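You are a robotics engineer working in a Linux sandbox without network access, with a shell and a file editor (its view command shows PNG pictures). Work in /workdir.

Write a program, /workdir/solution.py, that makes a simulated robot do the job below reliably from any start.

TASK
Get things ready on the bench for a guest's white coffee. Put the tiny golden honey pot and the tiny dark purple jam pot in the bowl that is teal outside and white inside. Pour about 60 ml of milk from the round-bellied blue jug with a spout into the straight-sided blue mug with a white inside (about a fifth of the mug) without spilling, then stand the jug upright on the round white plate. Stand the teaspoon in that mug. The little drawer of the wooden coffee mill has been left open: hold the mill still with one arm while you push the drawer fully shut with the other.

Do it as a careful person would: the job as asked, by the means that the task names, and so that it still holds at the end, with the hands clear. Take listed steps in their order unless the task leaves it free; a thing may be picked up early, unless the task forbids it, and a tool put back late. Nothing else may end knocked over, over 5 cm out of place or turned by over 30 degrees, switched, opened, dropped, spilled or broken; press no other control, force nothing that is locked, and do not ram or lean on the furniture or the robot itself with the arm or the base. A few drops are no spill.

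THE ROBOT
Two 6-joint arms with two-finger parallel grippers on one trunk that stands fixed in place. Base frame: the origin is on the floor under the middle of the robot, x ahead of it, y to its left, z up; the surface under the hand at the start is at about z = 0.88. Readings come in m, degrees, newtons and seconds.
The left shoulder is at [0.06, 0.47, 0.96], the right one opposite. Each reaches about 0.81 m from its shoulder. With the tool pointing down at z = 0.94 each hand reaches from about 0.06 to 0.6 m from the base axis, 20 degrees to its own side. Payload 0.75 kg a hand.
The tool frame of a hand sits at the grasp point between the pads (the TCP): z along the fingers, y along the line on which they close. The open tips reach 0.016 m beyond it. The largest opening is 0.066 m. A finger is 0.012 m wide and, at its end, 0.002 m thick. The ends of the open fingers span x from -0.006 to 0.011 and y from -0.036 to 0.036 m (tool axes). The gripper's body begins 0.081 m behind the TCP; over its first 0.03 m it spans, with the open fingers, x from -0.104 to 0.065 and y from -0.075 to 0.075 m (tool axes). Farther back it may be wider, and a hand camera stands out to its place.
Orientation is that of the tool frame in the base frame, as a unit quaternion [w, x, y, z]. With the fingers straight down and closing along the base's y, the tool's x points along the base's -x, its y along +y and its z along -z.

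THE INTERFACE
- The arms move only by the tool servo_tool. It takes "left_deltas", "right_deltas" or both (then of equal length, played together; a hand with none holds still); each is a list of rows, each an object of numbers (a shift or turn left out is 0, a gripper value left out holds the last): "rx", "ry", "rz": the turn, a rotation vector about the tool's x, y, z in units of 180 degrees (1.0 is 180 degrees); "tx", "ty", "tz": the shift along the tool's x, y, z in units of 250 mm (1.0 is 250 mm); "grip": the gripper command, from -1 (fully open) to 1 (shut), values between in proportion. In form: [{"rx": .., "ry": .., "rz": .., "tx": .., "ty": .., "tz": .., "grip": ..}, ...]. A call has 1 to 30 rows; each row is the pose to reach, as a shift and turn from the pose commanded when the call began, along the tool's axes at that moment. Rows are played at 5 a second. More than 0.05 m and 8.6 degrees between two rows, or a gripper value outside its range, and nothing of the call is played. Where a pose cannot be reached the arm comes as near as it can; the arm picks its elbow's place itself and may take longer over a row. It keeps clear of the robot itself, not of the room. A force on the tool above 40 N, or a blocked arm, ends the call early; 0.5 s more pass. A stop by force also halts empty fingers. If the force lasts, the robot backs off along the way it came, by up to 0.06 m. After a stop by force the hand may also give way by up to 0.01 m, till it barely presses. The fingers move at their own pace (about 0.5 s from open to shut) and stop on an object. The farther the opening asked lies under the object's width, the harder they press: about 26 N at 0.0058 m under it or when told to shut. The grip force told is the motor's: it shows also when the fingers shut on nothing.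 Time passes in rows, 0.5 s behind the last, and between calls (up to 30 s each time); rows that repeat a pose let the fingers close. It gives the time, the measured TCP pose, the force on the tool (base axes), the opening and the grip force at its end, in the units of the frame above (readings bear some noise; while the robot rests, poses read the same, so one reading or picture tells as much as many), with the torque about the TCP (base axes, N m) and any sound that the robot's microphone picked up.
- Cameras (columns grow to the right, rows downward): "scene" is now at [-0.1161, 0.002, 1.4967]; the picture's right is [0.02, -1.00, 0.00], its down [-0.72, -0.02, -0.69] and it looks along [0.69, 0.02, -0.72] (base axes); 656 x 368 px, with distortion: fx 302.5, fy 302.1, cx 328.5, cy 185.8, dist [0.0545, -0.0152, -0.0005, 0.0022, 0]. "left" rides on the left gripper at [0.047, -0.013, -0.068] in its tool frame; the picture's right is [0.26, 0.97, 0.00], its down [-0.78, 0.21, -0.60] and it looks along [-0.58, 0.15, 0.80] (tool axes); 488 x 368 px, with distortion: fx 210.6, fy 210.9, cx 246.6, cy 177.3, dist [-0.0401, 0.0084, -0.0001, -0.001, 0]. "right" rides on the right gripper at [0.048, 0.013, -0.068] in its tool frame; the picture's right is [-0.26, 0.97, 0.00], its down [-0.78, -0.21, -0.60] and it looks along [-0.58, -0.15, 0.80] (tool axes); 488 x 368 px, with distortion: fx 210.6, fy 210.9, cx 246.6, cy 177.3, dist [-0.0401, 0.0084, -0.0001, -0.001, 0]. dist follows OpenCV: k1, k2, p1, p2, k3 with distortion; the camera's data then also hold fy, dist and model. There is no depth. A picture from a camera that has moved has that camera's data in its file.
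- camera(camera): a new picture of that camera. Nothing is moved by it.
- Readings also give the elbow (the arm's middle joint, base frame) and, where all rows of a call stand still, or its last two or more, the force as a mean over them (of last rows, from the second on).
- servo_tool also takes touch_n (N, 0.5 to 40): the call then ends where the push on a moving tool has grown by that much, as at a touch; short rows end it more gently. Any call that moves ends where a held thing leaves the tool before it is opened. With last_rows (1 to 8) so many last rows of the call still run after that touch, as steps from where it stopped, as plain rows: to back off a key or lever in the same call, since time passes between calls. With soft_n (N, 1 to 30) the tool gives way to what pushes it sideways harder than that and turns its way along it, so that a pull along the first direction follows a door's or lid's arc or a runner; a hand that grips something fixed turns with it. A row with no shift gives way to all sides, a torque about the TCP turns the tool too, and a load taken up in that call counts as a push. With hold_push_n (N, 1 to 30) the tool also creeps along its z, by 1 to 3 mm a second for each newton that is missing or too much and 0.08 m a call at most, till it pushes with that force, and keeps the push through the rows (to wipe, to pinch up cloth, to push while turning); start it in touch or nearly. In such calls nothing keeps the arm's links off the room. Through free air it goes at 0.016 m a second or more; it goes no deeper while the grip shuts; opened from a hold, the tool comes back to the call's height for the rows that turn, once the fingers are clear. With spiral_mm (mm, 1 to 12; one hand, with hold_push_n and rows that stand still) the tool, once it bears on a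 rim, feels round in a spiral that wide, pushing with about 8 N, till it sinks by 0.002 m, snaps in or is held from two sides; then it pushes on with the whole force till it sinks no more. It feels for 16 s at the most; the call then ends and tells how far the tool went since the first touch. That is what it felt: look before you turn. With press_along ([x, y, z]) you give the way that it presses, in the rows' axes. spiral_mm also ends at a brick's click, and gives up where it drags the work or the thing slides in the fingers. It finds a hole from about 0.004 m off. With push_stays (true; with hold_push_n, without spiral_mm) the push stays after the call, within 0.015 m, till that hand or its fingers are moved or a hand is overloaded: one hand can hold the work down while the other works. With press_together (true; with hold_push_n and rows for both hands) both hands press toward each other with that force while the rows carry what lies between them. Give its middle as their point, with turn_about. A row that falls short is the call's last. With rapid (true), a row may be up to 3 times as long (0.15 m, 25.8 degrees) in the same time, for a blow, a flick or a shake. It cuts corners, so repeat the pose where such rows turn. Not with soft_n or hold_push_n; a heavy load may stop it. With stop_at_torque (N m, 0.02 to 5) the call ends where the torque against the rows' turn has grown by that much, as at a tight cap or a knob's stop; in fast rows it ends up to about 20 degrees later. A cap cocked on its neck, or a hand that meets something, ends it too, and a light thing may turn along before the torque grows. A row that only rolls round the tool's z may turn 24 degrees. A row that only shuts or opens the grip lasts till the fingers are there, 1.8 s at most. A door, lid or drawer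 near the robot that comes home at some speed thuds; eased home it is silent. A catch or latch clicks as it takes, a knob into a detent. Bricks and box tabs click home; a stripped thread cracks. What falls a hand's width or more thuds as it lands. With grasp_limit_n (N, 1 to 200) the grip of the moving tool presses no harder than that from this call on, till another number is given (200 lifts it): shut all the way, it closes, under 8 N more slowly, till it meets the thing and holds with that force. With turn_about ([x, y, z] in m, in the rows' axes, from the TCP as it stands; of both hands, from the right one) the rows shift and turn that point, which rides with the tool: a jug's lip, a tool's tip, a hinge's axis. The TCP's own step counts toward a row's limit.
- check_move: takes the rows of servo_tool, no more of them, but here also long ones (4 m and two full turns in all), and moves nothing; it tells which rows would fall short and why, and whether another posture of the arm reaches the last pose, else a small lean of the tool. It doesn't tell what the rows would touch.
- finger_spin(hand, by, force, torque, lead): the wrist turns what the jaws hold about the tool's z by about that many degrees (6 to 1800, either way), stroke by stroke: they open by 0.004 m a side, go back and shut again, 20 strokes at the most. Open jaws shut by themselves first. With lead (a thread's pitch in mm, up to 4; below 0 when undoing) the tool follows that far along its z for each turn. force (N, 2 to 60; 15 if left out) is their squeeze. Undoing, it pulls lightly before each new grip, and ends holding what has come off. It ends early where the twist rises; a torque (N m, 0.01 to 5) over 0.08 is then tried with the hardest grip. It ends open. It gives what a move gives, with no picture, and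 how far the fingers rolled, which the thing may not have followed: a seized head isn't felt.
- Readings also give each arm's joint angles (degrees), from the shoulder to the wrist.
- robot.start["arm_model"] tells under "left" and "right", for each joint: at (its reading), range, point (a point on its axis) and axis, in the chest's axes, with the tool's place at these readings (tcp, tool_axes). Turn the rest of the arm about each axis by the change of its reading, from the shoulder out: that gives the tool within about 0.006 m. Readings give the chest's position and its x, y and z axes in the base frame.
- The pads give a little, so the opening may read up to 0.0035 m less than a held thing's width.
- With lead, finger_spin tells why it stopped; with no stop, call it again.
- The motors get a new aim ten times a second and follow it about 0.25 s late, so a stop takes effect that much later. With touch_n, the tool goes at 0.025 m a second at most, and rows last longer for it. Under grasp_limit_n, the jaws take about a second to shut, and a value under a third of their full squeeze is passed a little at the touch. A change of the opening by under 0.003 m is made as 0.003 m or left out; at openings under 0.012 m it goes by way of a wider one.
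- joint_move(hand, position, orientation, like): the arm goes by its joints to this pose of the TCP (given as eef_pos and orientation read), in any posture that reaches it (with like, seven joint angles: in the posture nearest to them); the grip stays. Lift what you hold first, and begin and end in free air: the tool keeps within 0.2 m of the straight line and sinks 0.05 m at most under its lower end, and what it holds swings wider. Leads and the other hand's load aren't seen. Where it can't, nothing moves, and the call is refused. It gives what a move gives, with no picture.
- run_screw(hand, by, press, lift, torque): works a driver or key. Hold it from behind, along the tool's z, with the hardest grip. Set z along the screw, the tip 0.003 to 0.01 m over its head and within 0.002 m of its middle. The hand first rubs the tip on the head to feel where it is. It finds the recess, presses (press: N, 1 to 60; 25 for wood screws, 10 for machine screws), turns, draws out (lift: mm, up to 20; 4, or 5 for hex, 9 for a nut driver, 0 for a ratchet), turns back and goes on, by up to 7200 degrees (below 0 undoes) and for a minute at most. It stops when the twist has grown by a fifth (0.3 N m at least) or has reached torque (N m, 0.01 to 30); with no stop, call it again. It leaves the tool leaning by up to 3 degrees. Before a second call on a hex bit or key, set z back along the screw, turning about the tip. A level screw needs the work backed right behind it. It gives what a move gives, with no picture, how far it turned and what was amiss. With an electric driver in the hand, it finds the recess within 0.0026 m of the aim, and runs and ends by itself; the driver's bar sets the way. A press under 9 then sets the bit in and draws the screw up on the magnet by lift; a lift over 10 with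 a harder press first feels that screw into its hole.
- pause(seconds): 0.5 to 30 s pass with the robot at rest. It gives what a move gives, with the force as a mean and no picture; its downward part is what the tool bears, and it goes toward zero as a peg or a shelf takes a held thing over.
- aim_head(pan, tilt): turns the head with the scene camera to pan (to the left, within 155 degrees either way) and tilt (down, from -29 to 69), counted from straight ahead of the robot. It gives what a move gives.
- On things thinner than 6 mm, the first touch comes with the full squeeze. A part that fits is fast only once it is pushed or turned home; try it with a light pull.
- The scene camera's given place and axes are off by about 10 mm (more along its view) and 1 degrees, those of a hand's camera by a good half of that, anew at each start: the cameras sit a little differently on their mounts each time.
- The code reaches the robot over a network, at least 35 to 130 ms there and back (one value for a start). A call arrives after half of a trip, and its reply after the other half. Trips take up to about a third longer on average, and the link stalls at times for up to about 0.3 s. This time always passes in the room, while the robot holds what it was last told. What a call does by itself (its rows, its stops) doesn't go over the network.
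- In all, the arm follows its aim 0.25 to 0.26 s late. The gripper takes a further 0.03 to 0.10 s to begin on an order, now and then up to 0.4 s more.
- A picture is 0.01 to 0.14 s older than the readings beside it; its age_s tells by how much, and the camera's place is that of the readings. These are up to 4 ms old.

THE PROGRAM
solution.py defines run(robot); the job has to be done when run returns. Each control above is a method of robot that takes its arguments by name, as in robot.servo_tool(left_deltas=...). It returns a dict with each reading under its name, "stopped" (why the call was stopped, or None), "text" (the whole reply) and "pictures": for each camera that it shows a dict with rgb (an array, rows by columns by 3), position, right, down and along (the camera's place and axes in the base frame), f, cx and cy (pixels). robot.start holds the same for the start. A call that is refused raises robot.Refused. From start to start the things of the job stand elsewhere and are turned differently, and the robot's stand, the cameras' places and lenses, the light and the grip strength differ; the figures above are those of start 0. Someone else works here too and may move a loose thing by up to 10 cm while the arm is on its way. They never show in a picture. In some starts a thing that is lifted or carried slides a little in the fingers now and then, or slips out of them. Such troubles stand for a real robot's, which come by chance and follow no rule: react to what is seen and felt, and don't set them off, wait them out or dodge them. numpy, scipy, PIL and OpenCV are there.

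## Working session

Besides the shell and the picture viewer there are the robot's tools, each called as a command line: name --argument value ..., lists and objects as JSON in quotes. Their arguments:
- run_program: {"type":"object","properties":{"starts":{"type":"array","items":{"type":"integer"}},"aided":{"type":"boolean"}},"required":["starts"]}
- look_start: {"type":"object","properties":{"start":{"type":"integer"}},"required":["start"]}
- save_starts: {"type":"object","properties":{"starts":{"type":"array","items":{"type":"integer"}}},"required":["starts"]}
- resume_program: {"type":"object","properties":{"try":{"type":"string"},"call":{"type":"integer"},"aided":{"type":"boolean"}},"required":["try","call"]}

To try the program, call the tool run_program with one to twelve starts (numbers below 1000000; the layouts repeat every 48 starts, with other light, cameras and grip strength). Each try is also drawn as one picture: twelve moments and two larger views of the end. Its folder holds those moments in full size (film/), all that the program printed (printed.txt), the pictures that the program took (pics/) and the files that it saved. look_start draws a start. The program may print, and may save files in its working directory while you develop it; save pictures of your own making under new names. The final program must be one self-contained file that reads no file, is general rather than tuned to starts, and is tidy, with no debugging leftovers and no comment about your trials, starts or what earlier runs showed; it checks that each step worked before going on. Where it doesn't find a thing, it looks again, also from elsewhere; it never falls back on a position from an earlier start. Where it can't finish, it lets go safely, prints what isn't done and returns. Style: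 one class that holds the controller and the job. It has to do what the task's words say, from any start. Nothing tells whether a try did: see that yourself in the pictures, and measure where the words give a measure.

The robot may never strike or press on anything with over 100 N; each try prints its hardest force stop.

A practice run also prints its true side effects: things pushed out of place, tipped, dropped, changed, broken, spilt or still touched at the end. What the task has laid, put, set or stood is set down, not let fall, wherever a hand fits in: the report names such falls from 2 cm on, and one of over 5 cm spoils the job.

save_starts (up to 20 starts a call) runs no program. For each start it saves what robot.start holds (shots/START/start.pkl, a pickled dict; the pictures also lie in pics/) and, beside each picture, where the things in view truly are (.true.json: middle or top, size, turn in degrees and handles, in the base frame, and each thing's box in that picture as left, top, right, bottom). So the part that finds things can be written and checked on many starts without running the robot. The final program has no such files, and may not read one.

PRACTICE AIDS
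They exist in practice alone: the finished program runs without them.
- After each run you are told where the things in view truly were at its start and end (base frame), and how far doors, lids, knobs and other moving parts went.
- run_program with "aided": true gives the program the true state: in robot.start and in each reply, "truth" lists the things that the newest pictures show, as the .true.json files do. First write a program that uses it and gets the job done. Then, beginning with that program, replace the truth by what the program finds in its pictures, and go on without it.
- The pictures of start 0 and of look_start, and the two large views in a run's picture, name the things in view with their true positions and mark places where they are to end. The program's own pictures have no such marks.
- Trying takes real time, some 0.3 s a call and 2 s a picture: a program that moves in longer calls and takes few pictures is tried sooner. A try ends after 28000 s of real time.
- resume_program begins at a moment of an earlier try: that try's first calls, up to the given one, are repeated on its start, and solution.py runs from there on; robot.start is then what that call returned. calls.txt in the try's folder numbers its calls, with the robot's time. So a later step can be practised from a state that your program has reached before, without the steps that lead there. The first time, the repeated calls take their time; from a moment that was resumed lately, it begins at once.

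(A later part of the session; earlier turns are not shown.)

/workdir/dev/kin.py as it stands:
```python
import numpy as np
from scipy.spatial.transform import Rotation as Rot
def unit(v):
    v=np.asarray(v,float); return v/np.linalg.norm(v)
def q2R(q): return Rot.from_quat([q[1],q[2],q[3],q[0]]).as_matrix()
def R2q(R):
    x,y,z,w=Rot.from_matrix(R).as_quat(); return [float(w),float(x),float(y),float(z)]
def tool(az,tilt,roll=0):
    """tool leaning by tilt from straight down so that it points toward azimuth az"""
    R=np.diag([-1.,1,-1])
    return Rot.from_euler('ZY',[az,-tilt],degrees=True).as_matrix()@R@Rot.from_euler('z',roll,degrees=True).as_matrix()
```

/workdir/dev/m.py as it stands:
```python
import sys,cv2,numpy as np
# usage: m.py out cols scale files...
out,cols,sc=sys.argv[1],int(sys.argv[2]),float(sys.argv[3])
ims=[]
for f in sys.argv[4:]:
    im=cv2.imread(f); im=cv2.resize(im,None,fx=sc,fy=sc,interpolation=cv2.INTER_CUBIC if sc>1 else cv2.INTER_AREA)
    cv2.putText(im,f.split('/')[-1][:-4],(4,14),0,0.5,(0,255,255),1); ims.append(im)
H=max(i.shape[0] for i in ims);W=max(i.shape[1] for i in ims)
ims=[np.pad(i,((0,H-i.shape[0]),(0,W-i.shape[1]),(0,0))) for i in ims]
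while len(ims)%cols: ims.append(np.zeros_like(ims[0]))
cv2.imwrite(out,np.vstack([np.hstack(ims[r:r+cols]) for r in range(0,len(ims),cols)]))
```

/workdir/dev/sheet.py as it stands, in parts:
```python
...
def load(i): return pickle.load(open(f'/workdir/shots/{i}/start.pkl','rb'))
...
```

View /workdir/dev/v.png

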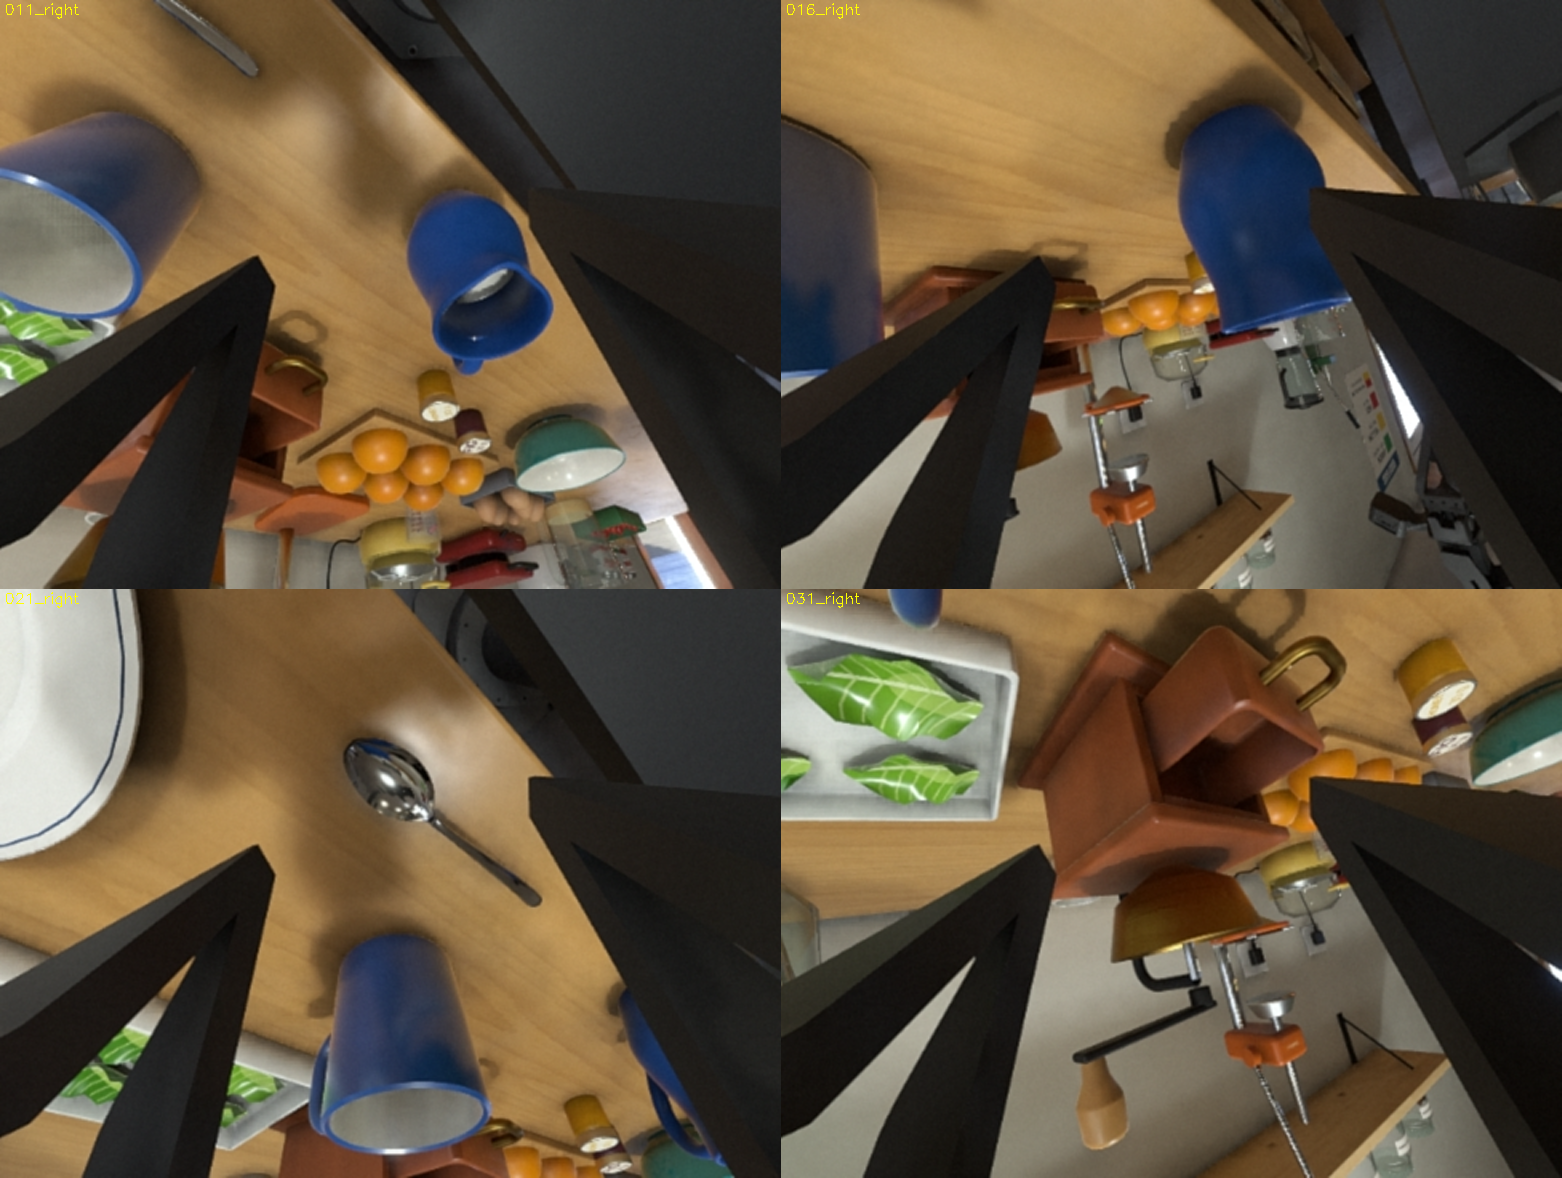

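View /workdir/runs/004_start0/film.png

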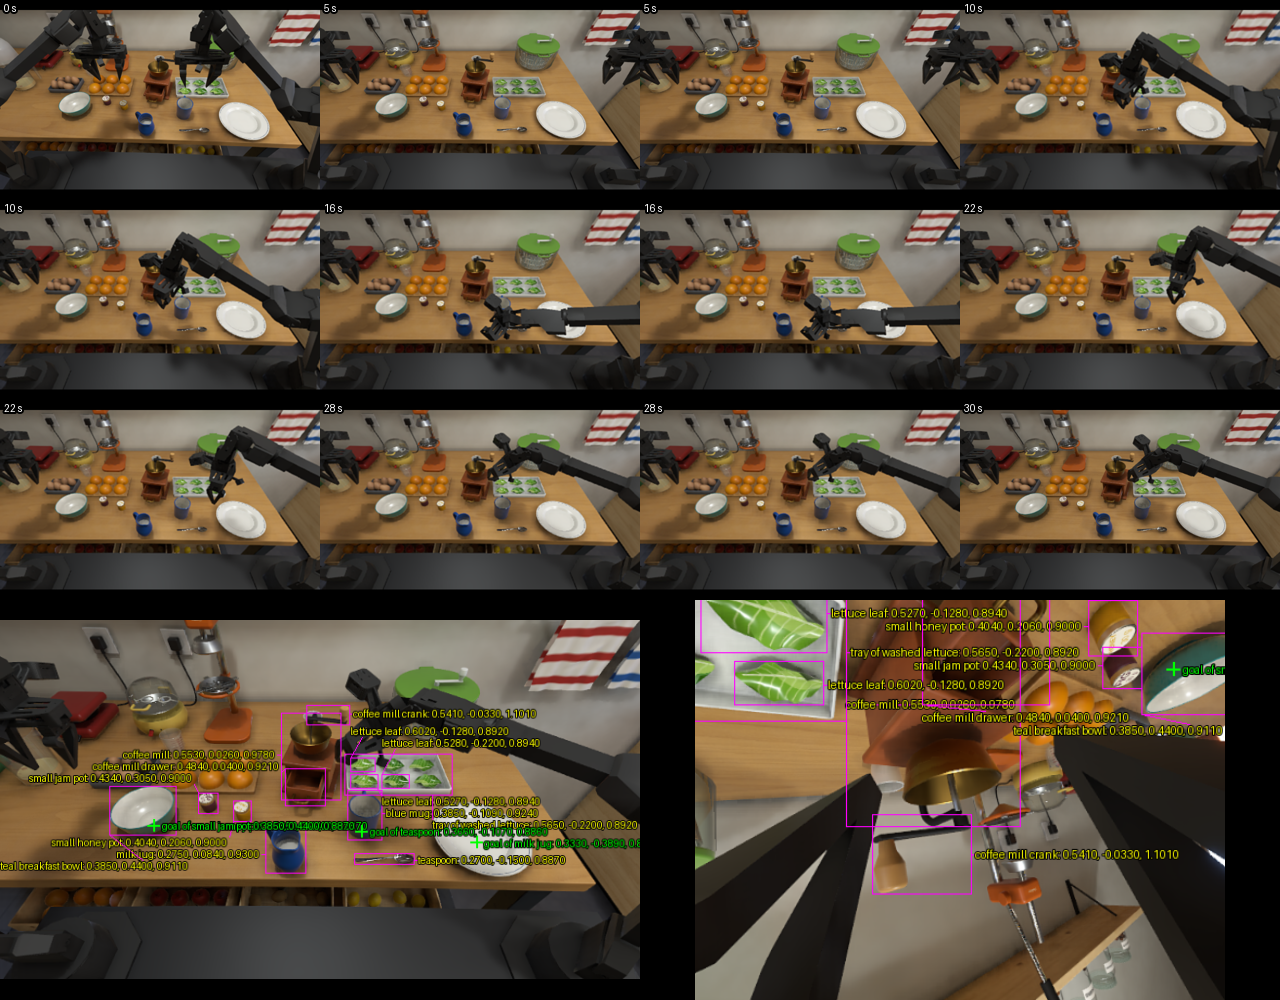

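```bash
cd /workdir; cat >> dev/kin.py <<'E'
def Rz(a):
    c,s=np.cos(a),np.sin(a); return np.array([[c,-s,0],[s,c,0],[0,0,1.]])
def Ry(a):
    c,s=np.cos(a),np.sin(a); return np.array([[c,0,s],[0,1,0],[-s,0,c]])
L1,A1,L2,L3=0.3059,np.radians(11.27),0.3,0.2
SH={'left':np.array([.06,.47,.96]),'right':np.array([.06,-.47,.96])}
SG={'left':np.array([-1,1,1,-1,1,-1.]),'right':np.ones(6)}
LO=np.radians([-175,-104,2,-175,-105,-175]);HI=np.radians([175,70,178,175,126,175])
def qread(r,h): return np.radians(np.delete(r[h+'_joint angles'],2))*SG[h]
def qout(q,h): return np.insert(np.degrees(q*SG[h]),2,0).tolist()
def fk(h,q):
    B=Rz(q[0]); e=SH[h]+B@Ry(q[1]+A1)[:,2]*L1; F=B@Ry(q[1]+q[2]); w=e+F[:,2]*L2
    R=F@Rz(q[3])@Ry(q[4])@Rz(q[5]); return w+R[:,2]*L3,R
def ik(h,p,R,near=None):
    w=np.asarray(p)-R[:,2]*L3-SH[h]; d=np.linalg.norm(w)
    if d>L1+L2-1e-4: return None
    q1=np.arctan2(w[1],w[0]); a=np.arctan2(np.hypot(w[0],w[1]),w[2])
    q2=a-np.arccos((L1*L1+d*d-L2*L2)/(2*L1*d))-A1
    q3=np.arccos((d*d-L1*L1-L2*L2)/(2*L1*L2))+A1
    M=(Rz(q1)@Ry(q2+q3)).T@R
    q5=np.arccos(np.clip(M[2,2],-1,1)); q4=np.arctan2(M[1,2],M[0,2]); q6=np.arctan2(M[2,1],-M[2,0])
    wr=lambda x:(x+np.pi)%(2*np.pi)-np.pi
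    S=[np.array([q1,q2,q3,q4,q5,q6]),np.array([q1,q2,q3,wr(q4+np.pi),-q5,wr(q6+np.pi)])]
    S=[s for s in S if (s>LO).all() and (s<HI).all()]
    if not S: return None
    return min(S,key=lambda s:np.abs(s-(near if near is not None else 0)*1.0)[3:].sum() if near is not None else abs(s[3]))
class Arm:
    def __init__(s,robot,h):
        s.rb,s.h=robot,h; s.r=robot.start; s.p,s.R=s.pose(); s.g=-1.
    def pose(s): return np.array(s.r[s.h+'_eef_pos']),q2R(s.r[s.h+'_orientation'])
    def q(s): return qread(s.r,s.h)
    def jm(s,p,R):
        q=ik(s.h,p,R)
        s.r=s.rb.joint_move(hand=s.h,position=list(map(float,p)),orientation=R2q(R),like=qout(q,s.h)); s.p,s.R=np.array(p,float),R; return s.r
    def rows(s,poses,g=None,**kw):
        if g is not None: s.g=g
        rows=[]
        for p,R in poses:
            t=s.R.T@(p-s.p)/.25; w=Rot.from_matrix(s.R.T@R).as_rotvec()/np.pi
            rows.append(dict(tx=t[0],ty=t[1],tz=t[2],rx=w[0],ry=w[1],rz=w[2],grip=s.g))
        rows=[{k:float(v) for k,v in r.items()} for r in rows]
        s.r=s.rb.servo_tool(**{s.h+'_deltas':rows},**kw); s.p,s.R=poses[-1]; return s.r
    def go(s,p,R=None,v=0.02,w=6,hold=1,**kw):
        R=s.R if R is None else R; p=np.array(p,float); p0,R0=s.p,s.R
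        rv=Rot.from_matrix(R0.T@R).as_rotvec()
        n=int(max(1,np.ceil(np.linalg.norm(p-p0)/v),np.ceil(np.degrees(np.linalg.norm(rv))/w)))
        P=[(p0+(p-p0)*i/n,R0@Rot.from_rotvec(rv*i/n).as_matrix()) for i in range(1,n+1)]+[(p,R)]*hold
        for i in range(0,len(P),30):
            s.rows(P[i:i+30],**kw)
            if s.r['stopped']: print('STOP',s.r['stopped']); break
        return s.r
    def grip(s,g,**kw): return s.rows([(s.p,s.R)],g=g,**kw)
    def rep(s,tag=''):
        p,R=s.pose(); qc=ik(s.h,s.p,s.R,s.q())
        print(tag,s.h[0],'cmd',np.round(s.p,3),'err mm',np.round((p-s.p)*1e3,1),'dq',None if qc is None else np.round(np.degrees(s.q()-qc),1),'F',s.r[s.h+'_ft_force'],'w',s.r[s.h+'_width'],s.r[s.h+'_gripper_force'])
np.set_printoptions(suppress=True,linewidth=200)
E
cat dev/kin.py > solution.py; cat >> solution.py <<'E'
import time, pickle
def run(robot):
    L,R=Arm(robot,'left'),Arm(robot,'right')
    for a in (L,R): print(fk(a.h,a.q())[0]-a.pose()[0])
    L.jm([0.3,0.47,1.16],tool(0,0))
    R.jm([0.24,-0.02,1.13],tool(60,10)); R.rep('jm')
    R.jm([0.24,-0.02,1.06],tool(60,10)); R.rep('jm')
    R.go(R.p); R.rep('zero')
    R.go(R.p); R.rep('zero')
    for d in [(0,0,1),(0,0,-1),(.5,.866,0),(-.5,-.866,0),(.866,-.5,0),(-.866,.5,0)]:
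        for i in range(8):
            R.go(R.p+np.array(d)*0.004); R.rep(str(d))
    for v in (0.04,0.02,0.01,0.004):
        R.go(R.p+[0,0,.08],v=v); R.rep(f'up {v}')
        R.go(R.p-[0,0,.08],v=v); R.rep(f'down {v}')
    R.jm([0.3,-0.25,1.1],tool(45,0)); R.rep('jm')
    R.go([0.25,-0.26,0.93]); R.rep('pre')
    r=R.go([0.25,-0.26,0.87],v=0.004,touch_n=4); R.rep('touch'); print(r['text'][:300])
    R.go(R.p); R.rep('zero')
    R.go(R.p+[0,0,0.02]); R.rep('up20')
    R.go(R.p+[0,0,0.02]); R.rep('up20')
    R.go(R.p+[0,0,0.02]); R.rep('up20')
    for g in (-0.5,0,0.5,0.8,1,-1):
        R.grip(g); print(g,R.r['right_width'],R.r['right_gripper_force'],R.r['time'])
E
```

```text
(no output)
```

run_program --starts '[0]'

```text
start 0: the program ran to its end; ended at 93 s after 74 calls; force stops 0; side effects: none; picture: runs/005_start0/film.png
truly, at the start (base frame, m): small honey pot middle [0.404, 0.206, 0.9], turned -120.0 degrees; bowl top [0.385, 0.44, 0.887], turned 82.0 degrees; small jam pot middle [0.434, 0.305, 0.9], turned -142.0 degrees; milk jug middle [0.275, 0.084, 0.93], turned 44.0 degrees; blue mug middle [0.385, -0.109, 0.924], turned -5.0 degrees; plate top [0.333, -0.389, 0.885], turned 92.0 degrees; coffee mill middle [0.553, 0.026, 0.978], turned -101.0 degrees; coffee mill drawer middle [0.484, 0.04, 0.921], slid to 0.06 (shut 0.0, open 0.075); teaspoon middle [0.27, -0.15, 0.887], turned -90.0 degrees; mug top [0.366, -0.107, 0.886], turned -5.0 degrees; coffee mill crank middle [0.541, -0.033, 1.101], turned to 0.0 degrees (shut 0.0, open 360.0); orange half middle [0.531, 0.238, 0.912], turned 8.0 degrees; orange half middle [0.529, 0.321, 0.912], turned -67.0 degrees; lettuce leaf middle [0.527, -0.128, 0.894], turned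 -92.0 degrees; teal breakfast bowl middle [0.385, 0.44, 0.911], turned 82.0 degrees; lettuce leaf middle [0.528, -0.22, 0.894], turned -89.0 degrees
truly, at the end (base frame, m): small honey pot middle [0.404, 0.206, 0.9], turned -120.0 degrees; bowl top [0.385, 0.44, 0.887], turned 82.0 degrees; small jam pot middle [0.434, 0.305, 0.9], turned -142.0 degrees; milk jug middle [0.275, 0.084, 0.93], turned 44.0 degrees; blue mug middle [0.385, -0.109, 0.924], turned -5.0 degrees; plate top [0.333, -0.389, 0.885], turned 92.0 degrees; coffee mill middle [0.553, 0.026, 0.978], turned -101.0 degrees; coffee mill drawer middle [0.484, 0.04, 0.921], slid to 0.06 (shut 0.0, open 0.075); teaspoon middle [0.268, -0.067, 0.887], turned -90.0 degrees; mug top [0.366, -0.107, 0.886], turned -5.0 degrees; plate middle [0.333, -0.389, 0.891], turned 92.0 degrees; teal breakfast bowl middle [0.385, 0.44, 0.911], turned 82.0 degrees; lettuce leaf middle [0.528, -0.22, 0.894], turned -89.0 degrees; lettuce leaf middle [0.529, -0.313, 0.893], turned -90.0 degrees; lettuce leaf middle [0.527, -0.128, 0.894], turned -92.0 degrees; tray of washed lettuce middle [0.565, -0.22, 0.892], turned -90.0 degrees
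truly, parts that move: coffee mill drawer slides from 0 (shut) to 75 (open) mm: 60 at the start, 60 to 60 on the way, 60 at the end; coffee mill crank turns from 0 (shut) to 360 (open) degrees: 0 at the start, 0 to 0 on the way, 0 at the end
7, -0.2, -4.3] w 0.0659 0.2
up 0.04 r cmd [ 0.24 -0.02  1.14] err mm [-0.7 -0.8 -5.9] dq [-0.   0.   1.2  0.1 -0.3  0.1] F [-8.8, -22.4, -15.1] w 0.0659 0.0
down 0.04 r cmd [ 0.24 -0.02  1.06] err mm [  0.7   2.7 -19.3] dq [-0.   2.5 -0.3  0.   0.6 -0.4] F [7.9, 21.9, 7.1] w 0.0659 0.1
up 0.02 r cmd [ 0.24 -0.02  1.14] err mm [ 0.1  0.8 -6.2] dq [-0.   0.5  0.3  0.1  0.   0. ] F [-8.3, -22.9, -16.1] w 0.0659 0.0
down 0.02 r cmd [ 0.24 -0.02  1.06] err mm [  1.2   3.1 -20.2] dq [-0.   2.6 -0.4  0.   0.6 -0.3] F [8.2, 20.9, 7.0] w 0.0659 0.0
up 0.01 r cmd [ 0.24 -0.02  1.14] err mm [-0.4 -0.2 -5.7] dq [-0.   0.2  0.8  0.1 -0.1 -0.1] F [-8.7, -21.0, -16.3] w 0.0659 0.0
down 0.01 r cmd [ 0.24 -0.02  1.06] err mm [  1.    3.2 -19.3] dq [-0.   2.6 -0.5  0.   0.6 -0.2] F [8.7, 19.7, 6.4] w 0.0659 0.0
up 0.004 r cmd [ 0.24 -0.02  1.14] err mm [-0.3  0.8 -6.3] dq [-0.   0.5  0.4  0.1  0.   0. ] F [-8.3, -22.3, -16.6] w 0.0659 0.0
down 0.004 r cmd [ 0.24 -0.02  1.06] err mm [  0.9   2.8 -19.4] dq [-0.   2.5 -0.4  0.   0.6 -0.3] F [8.9, 22.2, 6.2] w 0.0659 0.1
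jm r cmd [ 0.3  -0.25  1.1 ] err mm [ 4.   4.6 -9.1] dq [ 0.4  1.9 -0.2 -0.5 -0.4  0.4] F [10.0, 8.9, 5.3] w 0.0659 0.0
pre r cmd [ 0.25 -0.26  0.93] err mm [-0.2 -1.2 -1.2] dq [-0.1  0.3 -0.  -0.1  0.2 -0.1] F [4.2, 1.9, 5.4] w 0.0659 0.1
STOP stopped in row 11 (right hand): the force on the tool changed by as much as was asked; the commanded pose now lies on the row's line, as far along as the tool got
touch r cmd [ 0.25 -0.26  0.87] err mm [-0.1  0.1 26.8] dq [ 0.  -3.3 -2.5 -0.1  5.8  0. ] F [0.9, 0.5, -3.7] w 0.0659 0.2
time: 81.7
left_eef_pos: [0.3013, 0.47, 1.1566]
left_orientation: [-0.009, -0.001, 1.0, 0.001]
left_ft_force: [3.6, -0.6, 3.8]
left_wrist_torque: [0.02, 0.28, -0.01]
left_width: 0.0659
left_gripper_force: 0.0
left_joint angles: [0.1, -18.8, 0.0, 90.7, -0.1, 109.1, 0.2]
left_elbow: [0.02, 0.47, 1.262
zero r cmd [ 0.25 -0.26  0.87] err mm [-1.9 -1.8 26.9] dq [ 0.  -3.3 -2.5 -0.1  6.7  0. ] F [-1.2, -2.0, -3.6] w 0.0659 0.0
up20 r cmd [ 0.25 -0.26  0.89] err mm [-3.1 -3.2 20.3] dq [ 0.  -1.7 -2.6 -0.1  6.5  0. ] F [0.2, 0.9, -9.1] w 0.0659 0.0
up20 r cmd [ 0.25 -0.26  0.91] err mm [-3.2 -3.3 20.6] dq [ 0.1 -1.4 -2.9 -0.1  6.5  0. ] F [1.1, 1.1, -8.8] w 0.0659 0.1
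up20 r cmd [ 0.25 -0.26  0.93] err mm [-2.3 -2.5 20.3] dq [ 0.1 -0.8 -3.2 -0.1  6.4  0. ] F [-0.1, 0.6, -9.3] w 0.0659 0.1
-0.5 0.05 0.1 87.6
0 0.0329 0.1 88.6
0.5 0.017 0.0 89.4
0.8 0.0059 0.1 90.4
1 0.0 20.9 91.4
-1 0.0656 0.1 92.5
```

```bash
cd /workdir; cat $(ls -d runs/* | tail -1)/printed.txt | sed 's/ w 0.06.*//; s/cmd \[[^]]*\]//' 
```

```text
[ 0.00042907  0.00004681 -0.00042249]
[-0.00019504  0.00023751 -0.00026095]
jm r  err mm [ 0.4 -0.5 -2.8] dq [-0.2  0.5 -0.3  0.3  0.6  0.2] F [0.4, 1.4, 7.1]
jm r  err mm [  1.4   2.8 -20.2] dq [-0.1  2.6 -0.4  0.1  0.6 -0.3] F [8.9, 20.5, 6.4]
zero r  err mm [  1.3   2.5 -20.1] dq [-0.   2.5 -0.2  0.1  0.5 -0.3] F [7.5, 20.3, 6.8]
zero r  err mm [  1.2   2.4 -20.1] dq [-0.   2.5 -0.2  0.1  0.4 -0.3] F [7.4, 19.2, 5.4]
(0, 0, 1) r  err mm [  0.7   1.3 -23.5] dq [-0.   2.3  0.8  0.1 -0.1 -0.3] F [0.2, -0.8, -8.6]
(0, 0, 1) r  err mm [  1.    1.6 -22. ] dq [-0.   2.2  0.7  0.1 -0.1 -0.3] F [-1.4, -2.5, -8.0]
(0, 0, 1) r  err mm [  0.9   1.7 -20.7] dq [-0.   2.   0.7  0.1 -0.1 -0.2] F [-2.1, -3.9, -8.2]
(0, 0, 1) r  err mm [  0.9   1.4 -19.4] dq [-0.   1.9  0.7  0.1 -0.1 -0.2] F [-1.9, -5.7, -8.6]
(0, 0, 1) r  err mm [  0.9   1.5 -17.2] dq [-0.   1.7  0.6  0.1 -0.  -0.2] F [-3.1, -7.2, -8.5]
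(0, 0, 1) r  err mm [  0.9   1.5 -15.7] dq [-0.   1.5  0.6  0.1 -0.  -0.2] F [-3.0, -8.4, -8.9]
(0, 0, 1) r  err mm [  0.5   1.  -15.4] dq [-0.   1.3  0.9  0.1 -0.2 -0.1] F [-2.9, -10.0, -8.9]
(0, 0, 1) r  err mm [  0.6   0.8 -12.4] dq [-0.   1.1  0.7  0.  -0.1 -0.1] F [-4.6, -11.7, -9.2]
(0, 0, -1) r  err mm [ 0.6  1.5 -9.8] dq [-0.   1.3 -0.2  0.   0.5 -0.1] F [4.6, 10.6, 8.3]
(0, 0, -1) r  err mm [  0.9   2.  -11.4] dq [-0.   1.5 -0.2  0.   0.4 -0.2] F [5.0, 12.9, 7.9]
(0, 0, -1) r  err mm [  0.8   1.8 -13.1] dq [-0.   1.6 -0.2  0.   0.5 -0.2] F [6.5, 15.2, 7.6]
(0, 0, -1) r  err mm [  1.1   2.1 -14.9] dq [-0.   1.8 -0.   0.   0.3 -0.2] F [7.6, 15.8, 7.3]
(0, 0, -1) r  err mm [  0.7   1.8 -15.5] dq [-0.   1.9 -0.1  0.   0.5 -0.2] F [6.5, 17.4, 7.1]
(0, 0, -1) r  err mm [  1.1   2.4 -15.9] dq [-0.   2.1 -0.2  0.   0.4 -0.3] F [6.2, 17.2, 7.9]
(0, 0, -1) r  err mm [  1.1   2.3 -16.4] dq [-0.   2.2 -0.2  0.   0.4 -0.3] F [7.2, 17.4, 7.0]
(0, 0, -1) r  err mm [  0.8   2.1 -17.3] dq [-0.   2.2 -0.3  0.   0.5 -0.3] F [7.0, 18.5, 6.9]
(0.5, 0.866, 0) r  err mm [ -0.4   0.3 -14.4] dq [ 0.   1.3  0.6  0.  -0.  -0.2] F [-4.5, -10.7, -9.2]
(0.5, 0.866, 0) r  err mm [-1.3 -1.1 -7.7] dq [ 0.1  0.3  0.9  0.  -0.1 -0.1] F [-7.8, -16.6, -9.4]
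(0.5, 0.866, 0) r  err mm [-0.9 -0.9 -6.6] dq [ 0.1  0.4  0.6 -0.  -0.  -0. ] F [-7.8, -18.6, -9.4]
(0.5, 0.866, 0) r  err mm [-1.8 -1.2 -6.6] dq [ 0.2  0.3  0.7 -0.  -0.1  0.1] F [-8.8, -18.9, -9.4]
(0.5, 0.866, 0) r  err mm [-1.  -0.9 -7.6] dq [ 0.   0.4  0.8 -0.  -0.1 -0.1] F [-8.5, -19.3, -9.3]
(0.5, 0.866, 0) r  err mm [-1.4 -0.9 -7.4] dq [ 0.1  0.4  0.7 -0.  -0.1  0. ] F [-9.1, -20.0, -8.7]
(0.5, 0.866, 0) r  err mm [-2.1 -0.5 -7.6] dq [ 0.2  0.4  0.8 -0.1 -0.2  0.1] F [-9.0, -20.4, -10.2]
(0.5, 0.866, 0) r  err mm [-1.4 -1.1 -7.3] dq [ 0.2  0.3  1.  -0.1 -0.1 -0. ] F [-8.7, -19.9, -9.3]
(-0.5, -0.866, 0) r  err mm [  0.2   1.2 -11.3] dq [ 0.1  1.4 -0.2 -0.1  0.4 -0.1] F [4.4, 11.0, 7.3]
(-0.5, -0.866, 0) r  err mm [  1.6   2.4 -19. ] dq [ 0.   2.4 -0.4 -0.   0.5 -0.2] F [8.7, 20.6, 8.0]
(-0.5, -0.866, 0) r  err mm [  1.9   3.  -22. ] dq [-0.1  2.7 -0.4 -0.   0.5 -0.3] F [10.3, 23.6, 7.6]
(-0.5, -0.866, 0) r  err mm [  1.9   2.9 -22. ] dq [-0.1  2.8 -0.5 -0.   0.5 -0.2] F [9.1, 23.1, 7.6]
(-0.5, -0.866, 0) r  err mm [  1.6   2.8 -21.8] dq [-0.1  2.6 -0.2 -0.   0.4 -0.2] F [10.2, 22.8, 7.8]
(-0.5, -0.866, 0) r  err mm [  1.9   2.4 -21.2] dq [-0.1  2.6 -0.2  0.   0.4 -0.3] F [8.2, 22.1, 6.5]
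(-0.5, -0.866, 0) r  err mm [  2.1   2.7 -21.3] dq [-0.2  2.7 -0.3  0.   0.4 -0.4] F [9.0, 21.3, 6.4]
(-0.5, -0.866, 0) r  err mm [  2.    2.7 -20.6] dq [-0.1  2.6 -0.3  0.   0.4 -0.3] F [8.8, 21.8, 7.9]
(0.866, -0.5, 0) r  err mm [  0.2   3.2 -20.6] dq [ 0.1  2.5 -0.1 -0.1  0.3  0. ] F [7.9, 20.9, 6.1]
(0.866, -0.5, 0) r  err mm [  0.5   3.6 -21. ] dq [ 0.2  2.6 -0.2 -0.1  0.3  0.1] F [8.2, 21.8, 6.8]
(0.866, -0.5, 0) r  err mm [  0.5   2.8 -20.7] dq [ 0.1  2.5 -0.  -0.1  0.3  0.1] F [7.9, 20.9, 7.1]
(0.866, -0.5, 0) r  err mm [  0.3   3.2 -21.1] dq [ 0.2  2.6 -0.1 -0.1  0.3  0.1] F [7.5, 21.7, 6.5]
(0.866, -0.5, 0) r  err mm [  0.6   3.5 -20.8] dq [ 0.2  2.6 -0.2 -0.1  0.3  0. ] F [6.5, 16.3, 3.0]
(0.866, -0.5, 0) r  err mm [  1.1   2.8 -20.9] dq [ 0.1  2.5 -0.  -0.1  0.3  0. ] F [9.8, 20.1, 7.0]
(0.866, -0.5, 0) r  err mm [  1.1   2.8 -20.8] dq [ 0.1  2.6 -0.1 -0.1  0.3  0. ] F [5.1, 14.5, 2.8]
(0.866, -0.5, 0) r  err mm [  1.2   3.1 -20.3] dq [ 0.1  2.5 -0.2 -0.2  0.3 -0.1] F [7.6, 17.9, 5.3]
(-0.866, 0.5, 0) r  err mm [  2.6   2.3 -20.4] dq [-0.2  2.5 -0.  -0.1  0.2 -0.4] F [7.8, 13.8, 2.6]
(-0.866, 0.5, 0) r  err mm [  2.1   1.8 -20.1] dq [-0.2  2.4  0.1  0.   0.2 -0.4] F [4.6, 8.5, -0.2]
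(-0.866, 0.5, 0) r  err mm [  2.    1.7 -19.9] dq [-0.2  2.3  0.1  0.1  0.2 -0.3] F [3.2, 6.7, -1.3]
(-0.866, 0.5, 0) r  err mm [  1.6   1.3 -19.5] dq [-0.2  2.2  0.3  0.2  0.2 -0.4] F [0.6, -0.8, -5.8]
(-0.866, 0.5, 0) r  err mm [  1.    1.2 -19.4] dq [-0.1  2.1  0.5  0.2  0.1 -0.3] F [1.4, 2.5, -2.8]
(-0.866, 0.5, 0) r  err mm [  1.2   0.9 -19. ] dq [-0.1  1.9  0.5  0.2  0.  -0.3] F [1.4, -0.8, -5.3]
(-0.866, 0.5, 0) r  err mm [  1.3   0.6 -17.6] dq [-0.2  1.8  0.5  0.1  0.  -0.4] F [-2.4, -6.5, -8.0]
(-0.866, 0.5, 0) r  err mm [  0.7   0.5 -16.3] dq [-0.1  1.7  0.4  0.1  0.1 -0.3] F [0.7, -0.2, -4.3]
up 0.04 r  err mm [-0.7 -0.8 -5.9] dq [-0.   0.   1.2  0.1 -0.3  0.1] F [-8.8, -22.4, -15.1]
down 0.04 r  err mm [  0.7   2.7 -19.3] dq [-0.   2.5 -0.3  0.   0.6 -0.4] F [7.9, 21.9, 7.1]
up 0.02 r  err mm [ 0.1  0.8 -6.2] dq [-0.   0.5  0.3  0.1  0.   0. ] F [-8.3, -22.9, -16.1]
down 0.02 r  err mm [  1.2   3.1 -20.2] dq [-0.   2.6 -0.4  0.   0.6 -0.3] F [8.2, 20.9, 7.0]
up 0.01 r  err mm [-0.4 -0.2 -5.7] dq [-0.   0.2  0.8  0.1 -0.1 -0.1] F [-8.7, -21.0, -16.3]
down 0.01 r  err mm [  1.    3.2 -19.3] dq [-0.   2.6 -0.5  0.   0.6 -0.2] F [8.7, 19.7, 6.4]
up 0.004 r  err mm [-0.3  0.8 -6.3] dq [-0.   0.5  0.4  0.1  0.   0. ] F [-8.3, -22.3, -16.6]
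down 0.004 r  err mm [  0.9   2.8 -19.4] dq [-0.   2.5 -0.4  0.   0.6 -0.3] F [8.9, 22.2, 6.2]
jm r  err mm [ 4.   4.6 -9.1] dq [ 0.4  1.9 -0.2 -0.5 -0.4  0.4] F [10.0, 8.9, 5.3]
pre r  err mm [-0.2 -1.2 -1.2] dq [-0.1  0.3 -0.  -0.1  0.2 -0.1] F [4.2, 1.9, 5.4]
STOP stopped in row 11 (right hand): the force on the tool changed by as much as was asked; the commanded pose now lies on the row's line, as far along as the tool got
touch r  err mm [-0.1  0.1 26.8] dq [ 0.  -3.3 -2.5 -0.1  5.8  0. ] F [0.9, 0.5, -3.7]
time: 81.7
left_eef_pos: [0.3013, 0.47, 1.1566]
left_orientation: [-0.009, -0.001, 1.0, 0.001]
left_ft_force: [3.6, -0.6, 3.8]
left_wrist_torque: [0.02, 0.28, -0.01]
left_width: 0.0659
left_gripper_force: 0.0
left_joint angles: [0.1, -18.8, 0.0, 90.7, -0.1, 109.1, 0.2]
left_elbow: [0.02, 0.47, 1.262
zero r  err mm [-1.9 -1.8 26.9] dq [ 0.  -3.3 -2.5 -0.1  6.7  0. ] F [-1.2, -2.0, -3.6]
up20 r  err mm [-3.1 -3.2 20.3] dq [ 0.  -1.7 -2.6 -0.1  6.5  0. ] F [0.2, 0.9, -9.1]
up20 r  err mm [-3.2 -3.3 20.6] dq [ 0.1 -1.4 -2.9 -0.1  6.5  0. ] F [1.1, 1.1, -8.8]
up20 r  err mm [-2.3 -2.5 20.3] dq [ 0.1 -0.8 -3.2 -0.1  6.4  0. ] F [-0.1, 0.6, -9.3]
-0.5 0.05 0.1 87.6
0 0.0329 0.1 88.6
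0.5 0.017 0.0 89.4
0.8 0.0059 0.1 90.4
1 0.0 20.9 91.4
-1 0.0656 0.1 92.5
```

```bash
cd /workdir
cat dev/kin.py > solution.py; cat >> solution.py <<'E'
import pickle
def run(robot):
    rng=np.random.default_rng(int(robot.start['left_eef_pos'][0]*1e4))
    A={'left':Arm(robot,'left'),'right':Arm(robot,'right')}
    home={'left':[0.3,0.47,1.16],'right':[0.3,-0.47,1.16]}
    for h in A: A[h].jm(home[h],tool(0,0))
    robot.aim_head(pan=0,tilt=46)
    log=[];shots=[(None,None,None,robot.camera(camera='scene'))]
    T={t['name']:t for t in shots[0][3]['truth']}
    mill=np.array(T['coffee mill']['centre'][:2])
    for h,a in A.items():
        n=0
        while n<26:
            p=np.array([rng.uniform(.15,.42),rng.uniform(-.05,.4)*(1 if h=='left' else -1),rng.uniform(1.06,1.16)])
            if np.linalg.norm(p[:2]-mill)<.22: continue
            az=np.degrees(np.arctan2(p[1]-SH[h][1],p[0]-SH[h][0]))
            R=tool(az+rng.uniform(-70,70),rng.uniform(-25,40),rng.uniform(-50,50))
            q=ik(h,p,R)
            if q is None or q[4]<.4 or abs(q[3])>1.3 or q[2]<.5 or q[4]>2.1: continue
            q0=ik(h,a.p,a.R); N=int(np.ceil(np.abs(q-q0).max()/np.radians(3)))
            P=[fk(h,q0+(q-q0)*i/N) for i in range(1,N+1)]+[(p,R)]
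            try:
                for i in range(0,len(P),30): a.rows(P[i:i+30])
            except robot.Refused as e: print(e); a.jm(p,R)
            if a.r['stopped']: print(a.r['stopped']); a.jm(p,R)
            log.append((h,q0,q,a.q(),a.r[h+'_ft_force']))
            shots.append((h,a.r,q-q0,robot.camera(camera=h))); n+=1
        a.jm(home[h],tool(0,0))
    pickle.dump((log,shots),open('log.pkl','wb'))
E
```

```text
(no output)
```

run_program --starts '[37,13]' --aided true

```text
start 37: the program ran to its end; ended at 311 s after 123 calls; force stops 0; side effects: none; picture: runs/006_start37/film.png
truly, at the start (base frame, m): small honey pot middle [0.462, 0.137, 0.9], turned 35.0 degrees; bowl top [0.332, 0.402, 0.887], turned 99.0 degrees; small jam pot middle [0.467, 0.228, 0.9], turned -75.0 degrees; milk jug middle [0.321, 0.067, 0.93], turned 137.0 degrees; blue mug middle [0.406, -0.096, 0.924], turned 2.0 degrees; plate top [0.41, -0.26, 0.885], turned 0.0 degrees; coffee mill middle [0.637, 0.122, 0.978], turned -110.0 degrees; coffee mill drawer middle [0.57, 0.146, 0.921], slid to 0.06 (shut 0.0, open 0.075); teaspoon middle [0.32, -0.1, 0.887], turned -90.0 degrees; mug top [0.387, -0.097, 0.886], turned 2.0 degrees; teal breakfast bowl middle [0.332, 0.402, 0.911], turned 99.0 degrees; coffee mill crank middle [0.616, 0.065, 1.101], turned to 0.0 degrees (shut 0.0, open 360.0); plate middle [0.41, -0.26, 0.891], turned 0.0 degrees; orange half middle [0.581, 0.288, 0.912], turned 8.0 degrees; orange half middle [0.579, 0.371, 0.912], turned -67.0 degrees; lettuce leaf middle [0.579, -0.263, 0.893], turned -90.0 degrees
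truly, at the end (base frame, m): small honey pot middle [0.462, 0.137, 0.9], turned 35.0 degrees; bowl top [0.332, 0.402, 0.887], turned 99.0 degrees; small jam pot middle [0.467, 0.228, 0.9], turned -75.0 degrees; milk jug middle [0.321, 0.067, 0.93], turned 137.0 degrees; blue mug middle [0.406, -0.096, 0.924], turned 2.0 degrees; plate top [0.41, -0.26, 0.885], turned 0.0 degrees; coffee mill middle [0.637, 0.122, 0.978], turned -110.0 degrees; coffee mill drawer middle [0.57, 0.146, 0.921], slid to 0.06 (shut 0.0, open 0.075); teaspoon middle [0.32, -0.1, 0.887], turned -90.0 degrees; teal breakfast bowl middle [0.332, 0.402, 0.911], turned 99.0 degrees; plate middle [0.41, -0.26, 0.891], turned 0.0 degrees; orange half middle [0.58, 0.453, 0.912], turned 58.0 degrees; orange half middle [0.579, 0.371, 0.912], turned -67.0 degrees; egg middle [0.579, 0.602, 0.91], turned 161.0 degrees; orange half middle [0.581, 0.288, 0.912], turned 8.0 degrees; egg middle [0.594, 0.644, 0.91], turned 95.0 degrees
truly, parts that move: coffee mill drawer slides from 0 (shut) to 75 (open) mm: 60 at the start, 60 to 60 on the way, 60 at the end; coffee mill crank turns from 0 (shut) to 360 (open) degrees: 0 at the start, 0 to 0 on the way, 0 at the end

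start 13: the program ran to its end; ended at 333 s after 128 calls; force stops 0; side effects: none; picture: runs/006_start13/film.png
truly, at the start (base frame, m): small honey pot middle [0.295, 0.121, 0.9], turned 99.0 degrees; bowl top [0.332, 0.336, 0.887], turned 47.0 degrees; small jam pot middle [0.397, 0.126, 0.9], turned -152.0 degrees; milk jug middle [0.261, -0.048, 0.93], turned -94.0 degrees; blue mug middle [0.385, -0.238, 0.924], turned -178.0 degrees; plate top [0.36, -0.41, 0.885], turned 0.0 degrees; coffee mill middle [0.516, -0.028, 0.978], turned -159.0 degrees; coffee mill drawer middle [0.491, 0.038, 0.921], slid to 0.06 (shut 0.0, open 0.075); teaspoon middle [0.27, -0.25, 0.887], turned -90.0 degrees; coffee mill crank middle [0.46, -0.05, 1.101], turned to 0.0 degrees (shut 0.0, open 360.0); teal breakfast bowl middle [0.332, 0.336, 0.911], turned 47.0 degrees; egg middle [0.529, 0.452, 0.91], turned 161.0 degrees; egg middle [0.544, 0.494, 0.91], turned 95.0 degrees; egg middle [0.545, 0.535, 0.91], turned 57.0 degrees; lettuce leaf middle [0.527, -0.228, 0.894], turned -92.0 degrees; plate middle [0.36, -0.41, 0.891], turned 0.0 degrees
truly, at the end (base frame, m): small honey pot middle [0.295, 0.121, 0.9], turned 99.0 degrees; bowl top [0.332, 0.336, 0.887], turned 47.0 degrees; small jam pot middle [0.397, 0.126, 0.9], turned -152.0 degrees; milk jug middle [0.261, -0.048, 0.93], turned -94.0 degrees; blue mug middle [0.385, -0.238, 0.924], turned -178.0 degrees; plate top [0.36, -0.41, 0.885], turned 0.0 degrees; coffee mill middle [0.516, -0.028, 0.978], turned -159.0 degrees; coffee mill drawer middle [0.491, 0.038, 0.921], slid to 0.06 (shut 0.0, open 0.075); teaspoon middle [0.27, -0.25, 0.887], turned -90.0 degrees;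 mug top [0.404, -0.237, 0.886], turned -178.0 degrees; plate middle [0.36, -0.41, 0.891], turned 0.0 degrees; teal breakfast bowl middle [0.332, 0.336, 0.911], turned 47.0 degrees; egg middle [0.529, 0.452, 0.91], turned 161.0 degrees; egg middle [0.544, 0.494, 0.91], turned 95.0 degrees; egg middle [0.545, 0.535, 0.91], turned 57.0 degrees; lettuce leaf middle [0.529, -0.413, 0.893], turned -90.0 degrees
truly, parts that move: coffee mill drawer slides from 0 (shut) to 75 (open) mm: 60 at the start, 60 to 60 on the way, 60 at the end; coffee mill crank turns from 0 (shut) to 360 (open) degrees: 0 at the start, 0 to 0 on the way, 0 at the end
```

```bash
cd /workdir; cat runs/006_start37/printed.txt | head; cd runs/006_start37/pics; python3 ../../../dev/m.py /workdir/dev/v.png 5 0.75 $(ls *_left.png | sed -n 2,11p) $(ls *_right.png | sed -n 2,11p)
cd /workdir; cat > dev/fric.py <<'E'
import sys,pickle; sys.path.insert(0,'dev')
from kin import *
import matplotlib
E
python3 - <<'E'
import sys,pickle; sys.path.insert(0,'/workdir/dev')
from kin import *
for run in ['006_start37','006_start13']:
  log,shots=pickle.load(open(f'/workdir/runs/{run}/log.pkl','rb'))
  for hh in ['left','right']:
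    L=[l for l in log if l[0]==hh]
    for j in range(6):
      out=f'{run} {hh} j{j+1} '
      for s in (1,-1):
        X=[];Y=[]
        for h,q0,q,qr,F in L:
            if s*(q[j]-q0[j])<np.radians(3) or np.abs(qr-q).max()>.15: continue
            p,R=fk(h,q); w=p-R[:,2]*.2; rad=Rz(q[0])[:,0]; e=SH[h]+Rz(q[0])@Ry(q[1]+A1)[:,2]*L1
            m=w+R[:,2]*.08
            lever={1:(m-SH[h])@rad+0.6*(e-SH[h])@rad,2:(m-e)@rad}.get(j,0)
            if j in(3,4):
                F_=Rz(q[0])@Ry(q[1]+q[2]); ax=F_[:,2] if j==3 else (F_@Rz(q[3]))[:,1]
                lever=np.cross(R[:,2],[0,0,-1])@ax
            X.append([1,lever]);Y.append(np.degrees(qr[j]-q[j]))
        X=np.array(X);Y=np.array(Y)
        if len(Y)<3: continue
        c=np.linalg.lstsq(X,Y,rcond=None)[0]
        out+=f'| s{s:2d} n{len(Y):2d} mean {Y.mean():5.2f} sd {Y.std():.2f} fit {c[0]:5.2f}+{c[1]:5.2f}x res {(Y-X@c).std():.2f} '
      print(out)
E
```

```text
006_start37 left j1 | s 1 n15 mean -0.20 sd 0.13 fit -0.20+ 0.00x res 0.13 | s-1 n10 mean  0.22 sd 0.13 fit  0.22+ 0.00x res 0.13 
006_start37 left j2 | s 1 n12 mean  0.09 sd 0.20 fit -0.21+ 0.68x res 0.17 | s-1 n12 mean  1.33 sd 0.52 fit  0.58+ 3.07x res 0.12 
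006_start37 left j3 | s 1 n13 mean  0.06 sd 0.18 fit  0.24+-0.56x res 0.18 | s-1 n13 mean  0.83 sd 0.31 fit  1.75+-3.14x res 0.30 
006_start37 left j4 | s 1 n11 mean -0.19 sd 0.11 fit -0.13+ 0.59x res 0.09 | s-1 n13 mean  0.21 sd 0.20 fit  0.01+ 0.84x res 0.14 
006_start37 left j5 | s 1 n12 mean -0.26 sd 0.18 fit -0.27+ 0.28x res 0.16 | s-1 n12 mean  0.19 sd 0.22 fit  0.15+ 0.16x res 0.21 
006_start37 left j6 | s 1 n11 mean -0.23 sd 0.25 fit -0.23+ 0.00x res 0.25 | s-1 n13 mean  0.19 sd 0.14 fit  0.19+ 0.00x res 0.14 
006_start37 right j1 | s 1 n11 mean -0.22 sd 0.10 fit -0.22+ 0.00x res 0.10 | s-1 n12 mean  0.11 sd 0.13 fit  0.11+ 0.00x res 0.13 
006_start37 right j2 | s 1 n10 mean  0.15 sd 0.21 fit -0.23+ 0.85x res 0.18 | s-1 n14 mean  1.66 sd 0.50 fit  0.46+ 3.82x res 0.11 
006_start37 right j3 | s 1 n13 mean -0.05 sd 0.17 fit  0.88+-3.04x res 0.17 | s-1 n10 mean  0.87 sd 0.30 fit  2.13+-4.37x res 0.29 
006_start37 right j4 | s 1 n12 mean -0.22 sd 0.14 fit -0.20+ 0.64x res 0.05 | s-1 n12 mean  0.19 sd 0.16 fit  0.09+ 0.59x res 0.10 
006_start37 right j5 | s 1 n10 mean -0.41 sd 0.19 fit -0.33+ 0.57x res 0.17 | s-1 n14 mean  0.22 sd 0.18 fit  0.24+-0.17x res 0.18 
006_start37 right j6 | s 1 n13 mean -0.34 sd 0.16 fit -0.34+ 0.00x res 0.16 | s-1 n12 mean  0.09 sd 0.11 fit  0.09+ 0.00x res 0.11 
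006_start13 left j1 | s 1 n 9 mean -0.27 sd 0.12 fit -0.27+ 0.00x res 0.12 | s-1 n16 mean  0.17 sd 0.14 fit  0.17+ 0.00x res 0.14 
006_start13 left j2 | s 1 n12 mean  0.15 sd 0.21 fit -0.48+ 1.52x res 0.18 | s-1 n10 mean  1.48 sd 0.30 fit  0.74+ 3.15x res 0.07 
006_start13 left j3 | s 1 n12 mean -0.07 sd 0.16 fit  1.31+-4.58x res 0.14 | s-1 n13 mean  0.77 sd 0.24 fit  2.04+-4.17x res 0.23 
006_start13 left j4 | s 1 n 8 mean -0.19 sd 0.24 fit -0.01+ 1.03x res 0.14 | s-1 n10 mean  0.26 sd 0.16 fit  0.18+ 0.64x res 0.09 
006_start13 left j5 | s 1 n11 mean -0.29 sd 0.16 fit -0.26+ 0.61x res 0.12 | s-1 n10 mean  0.28 sd 0.16 fit  0.15+ 0.56x res 0.14 
006_start13 left j6 | s 1 n13 mean -0.27 sd 0.20 fit -0.27+ 0.00x res 0.20 | s-1 n13 mean  0.29 sd 0.25 fit  0.29+ 0.00x res 0.25 
006_start13 right j1 | s 1 n11 mean -0.11 sd 0.15 fit -0.11+ 0.00x res 0.15 | s-1 n13 mean  0.15 sd 0.10 fit  0.15+ 0.00x res 0.10 
006_start13 right j2 | s 1 n13 mean  0.20 sd 0.19 fit -0.88+ 2.38x res 0.14 | s-1 n11 mean  1.46 sd 0.45 fit  0.46+ 3.69x res 0.18 
006_start13 right j3 | s 1 n11 mean -0.07 sd 0.22 fit  0.64+-2.33x res 0.21 | s-1 n11 mean  0.76 sd 0.32 fit -5.48+21.18x res 0.27 
006_start13 right j4 | s 1 n10 mean -0.27 sd 0.23 fit -0.07+ 0.92x res 0.14 | s-1 n10 mean  0.18 sd 0.18 fit  0.07+ 1.01x res 0.05 
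006_start13 right j5 | s 1 n11 mean -0.24 sd 0.22 fit -0.20+ 0.81x res 0.19 | s-1 n13 mean  0.24 sd 0.24 fit  0.07+ 0.79x res 0.20 
006_start13 right j6 | s 1 n11 mean -0.23 sd 0.17 fit -0.23+ 0.00x res 0.17 | s-1 n14 mean  0.21 sd 0.22 fit  0.21+ 0.00x res 0.22 
```

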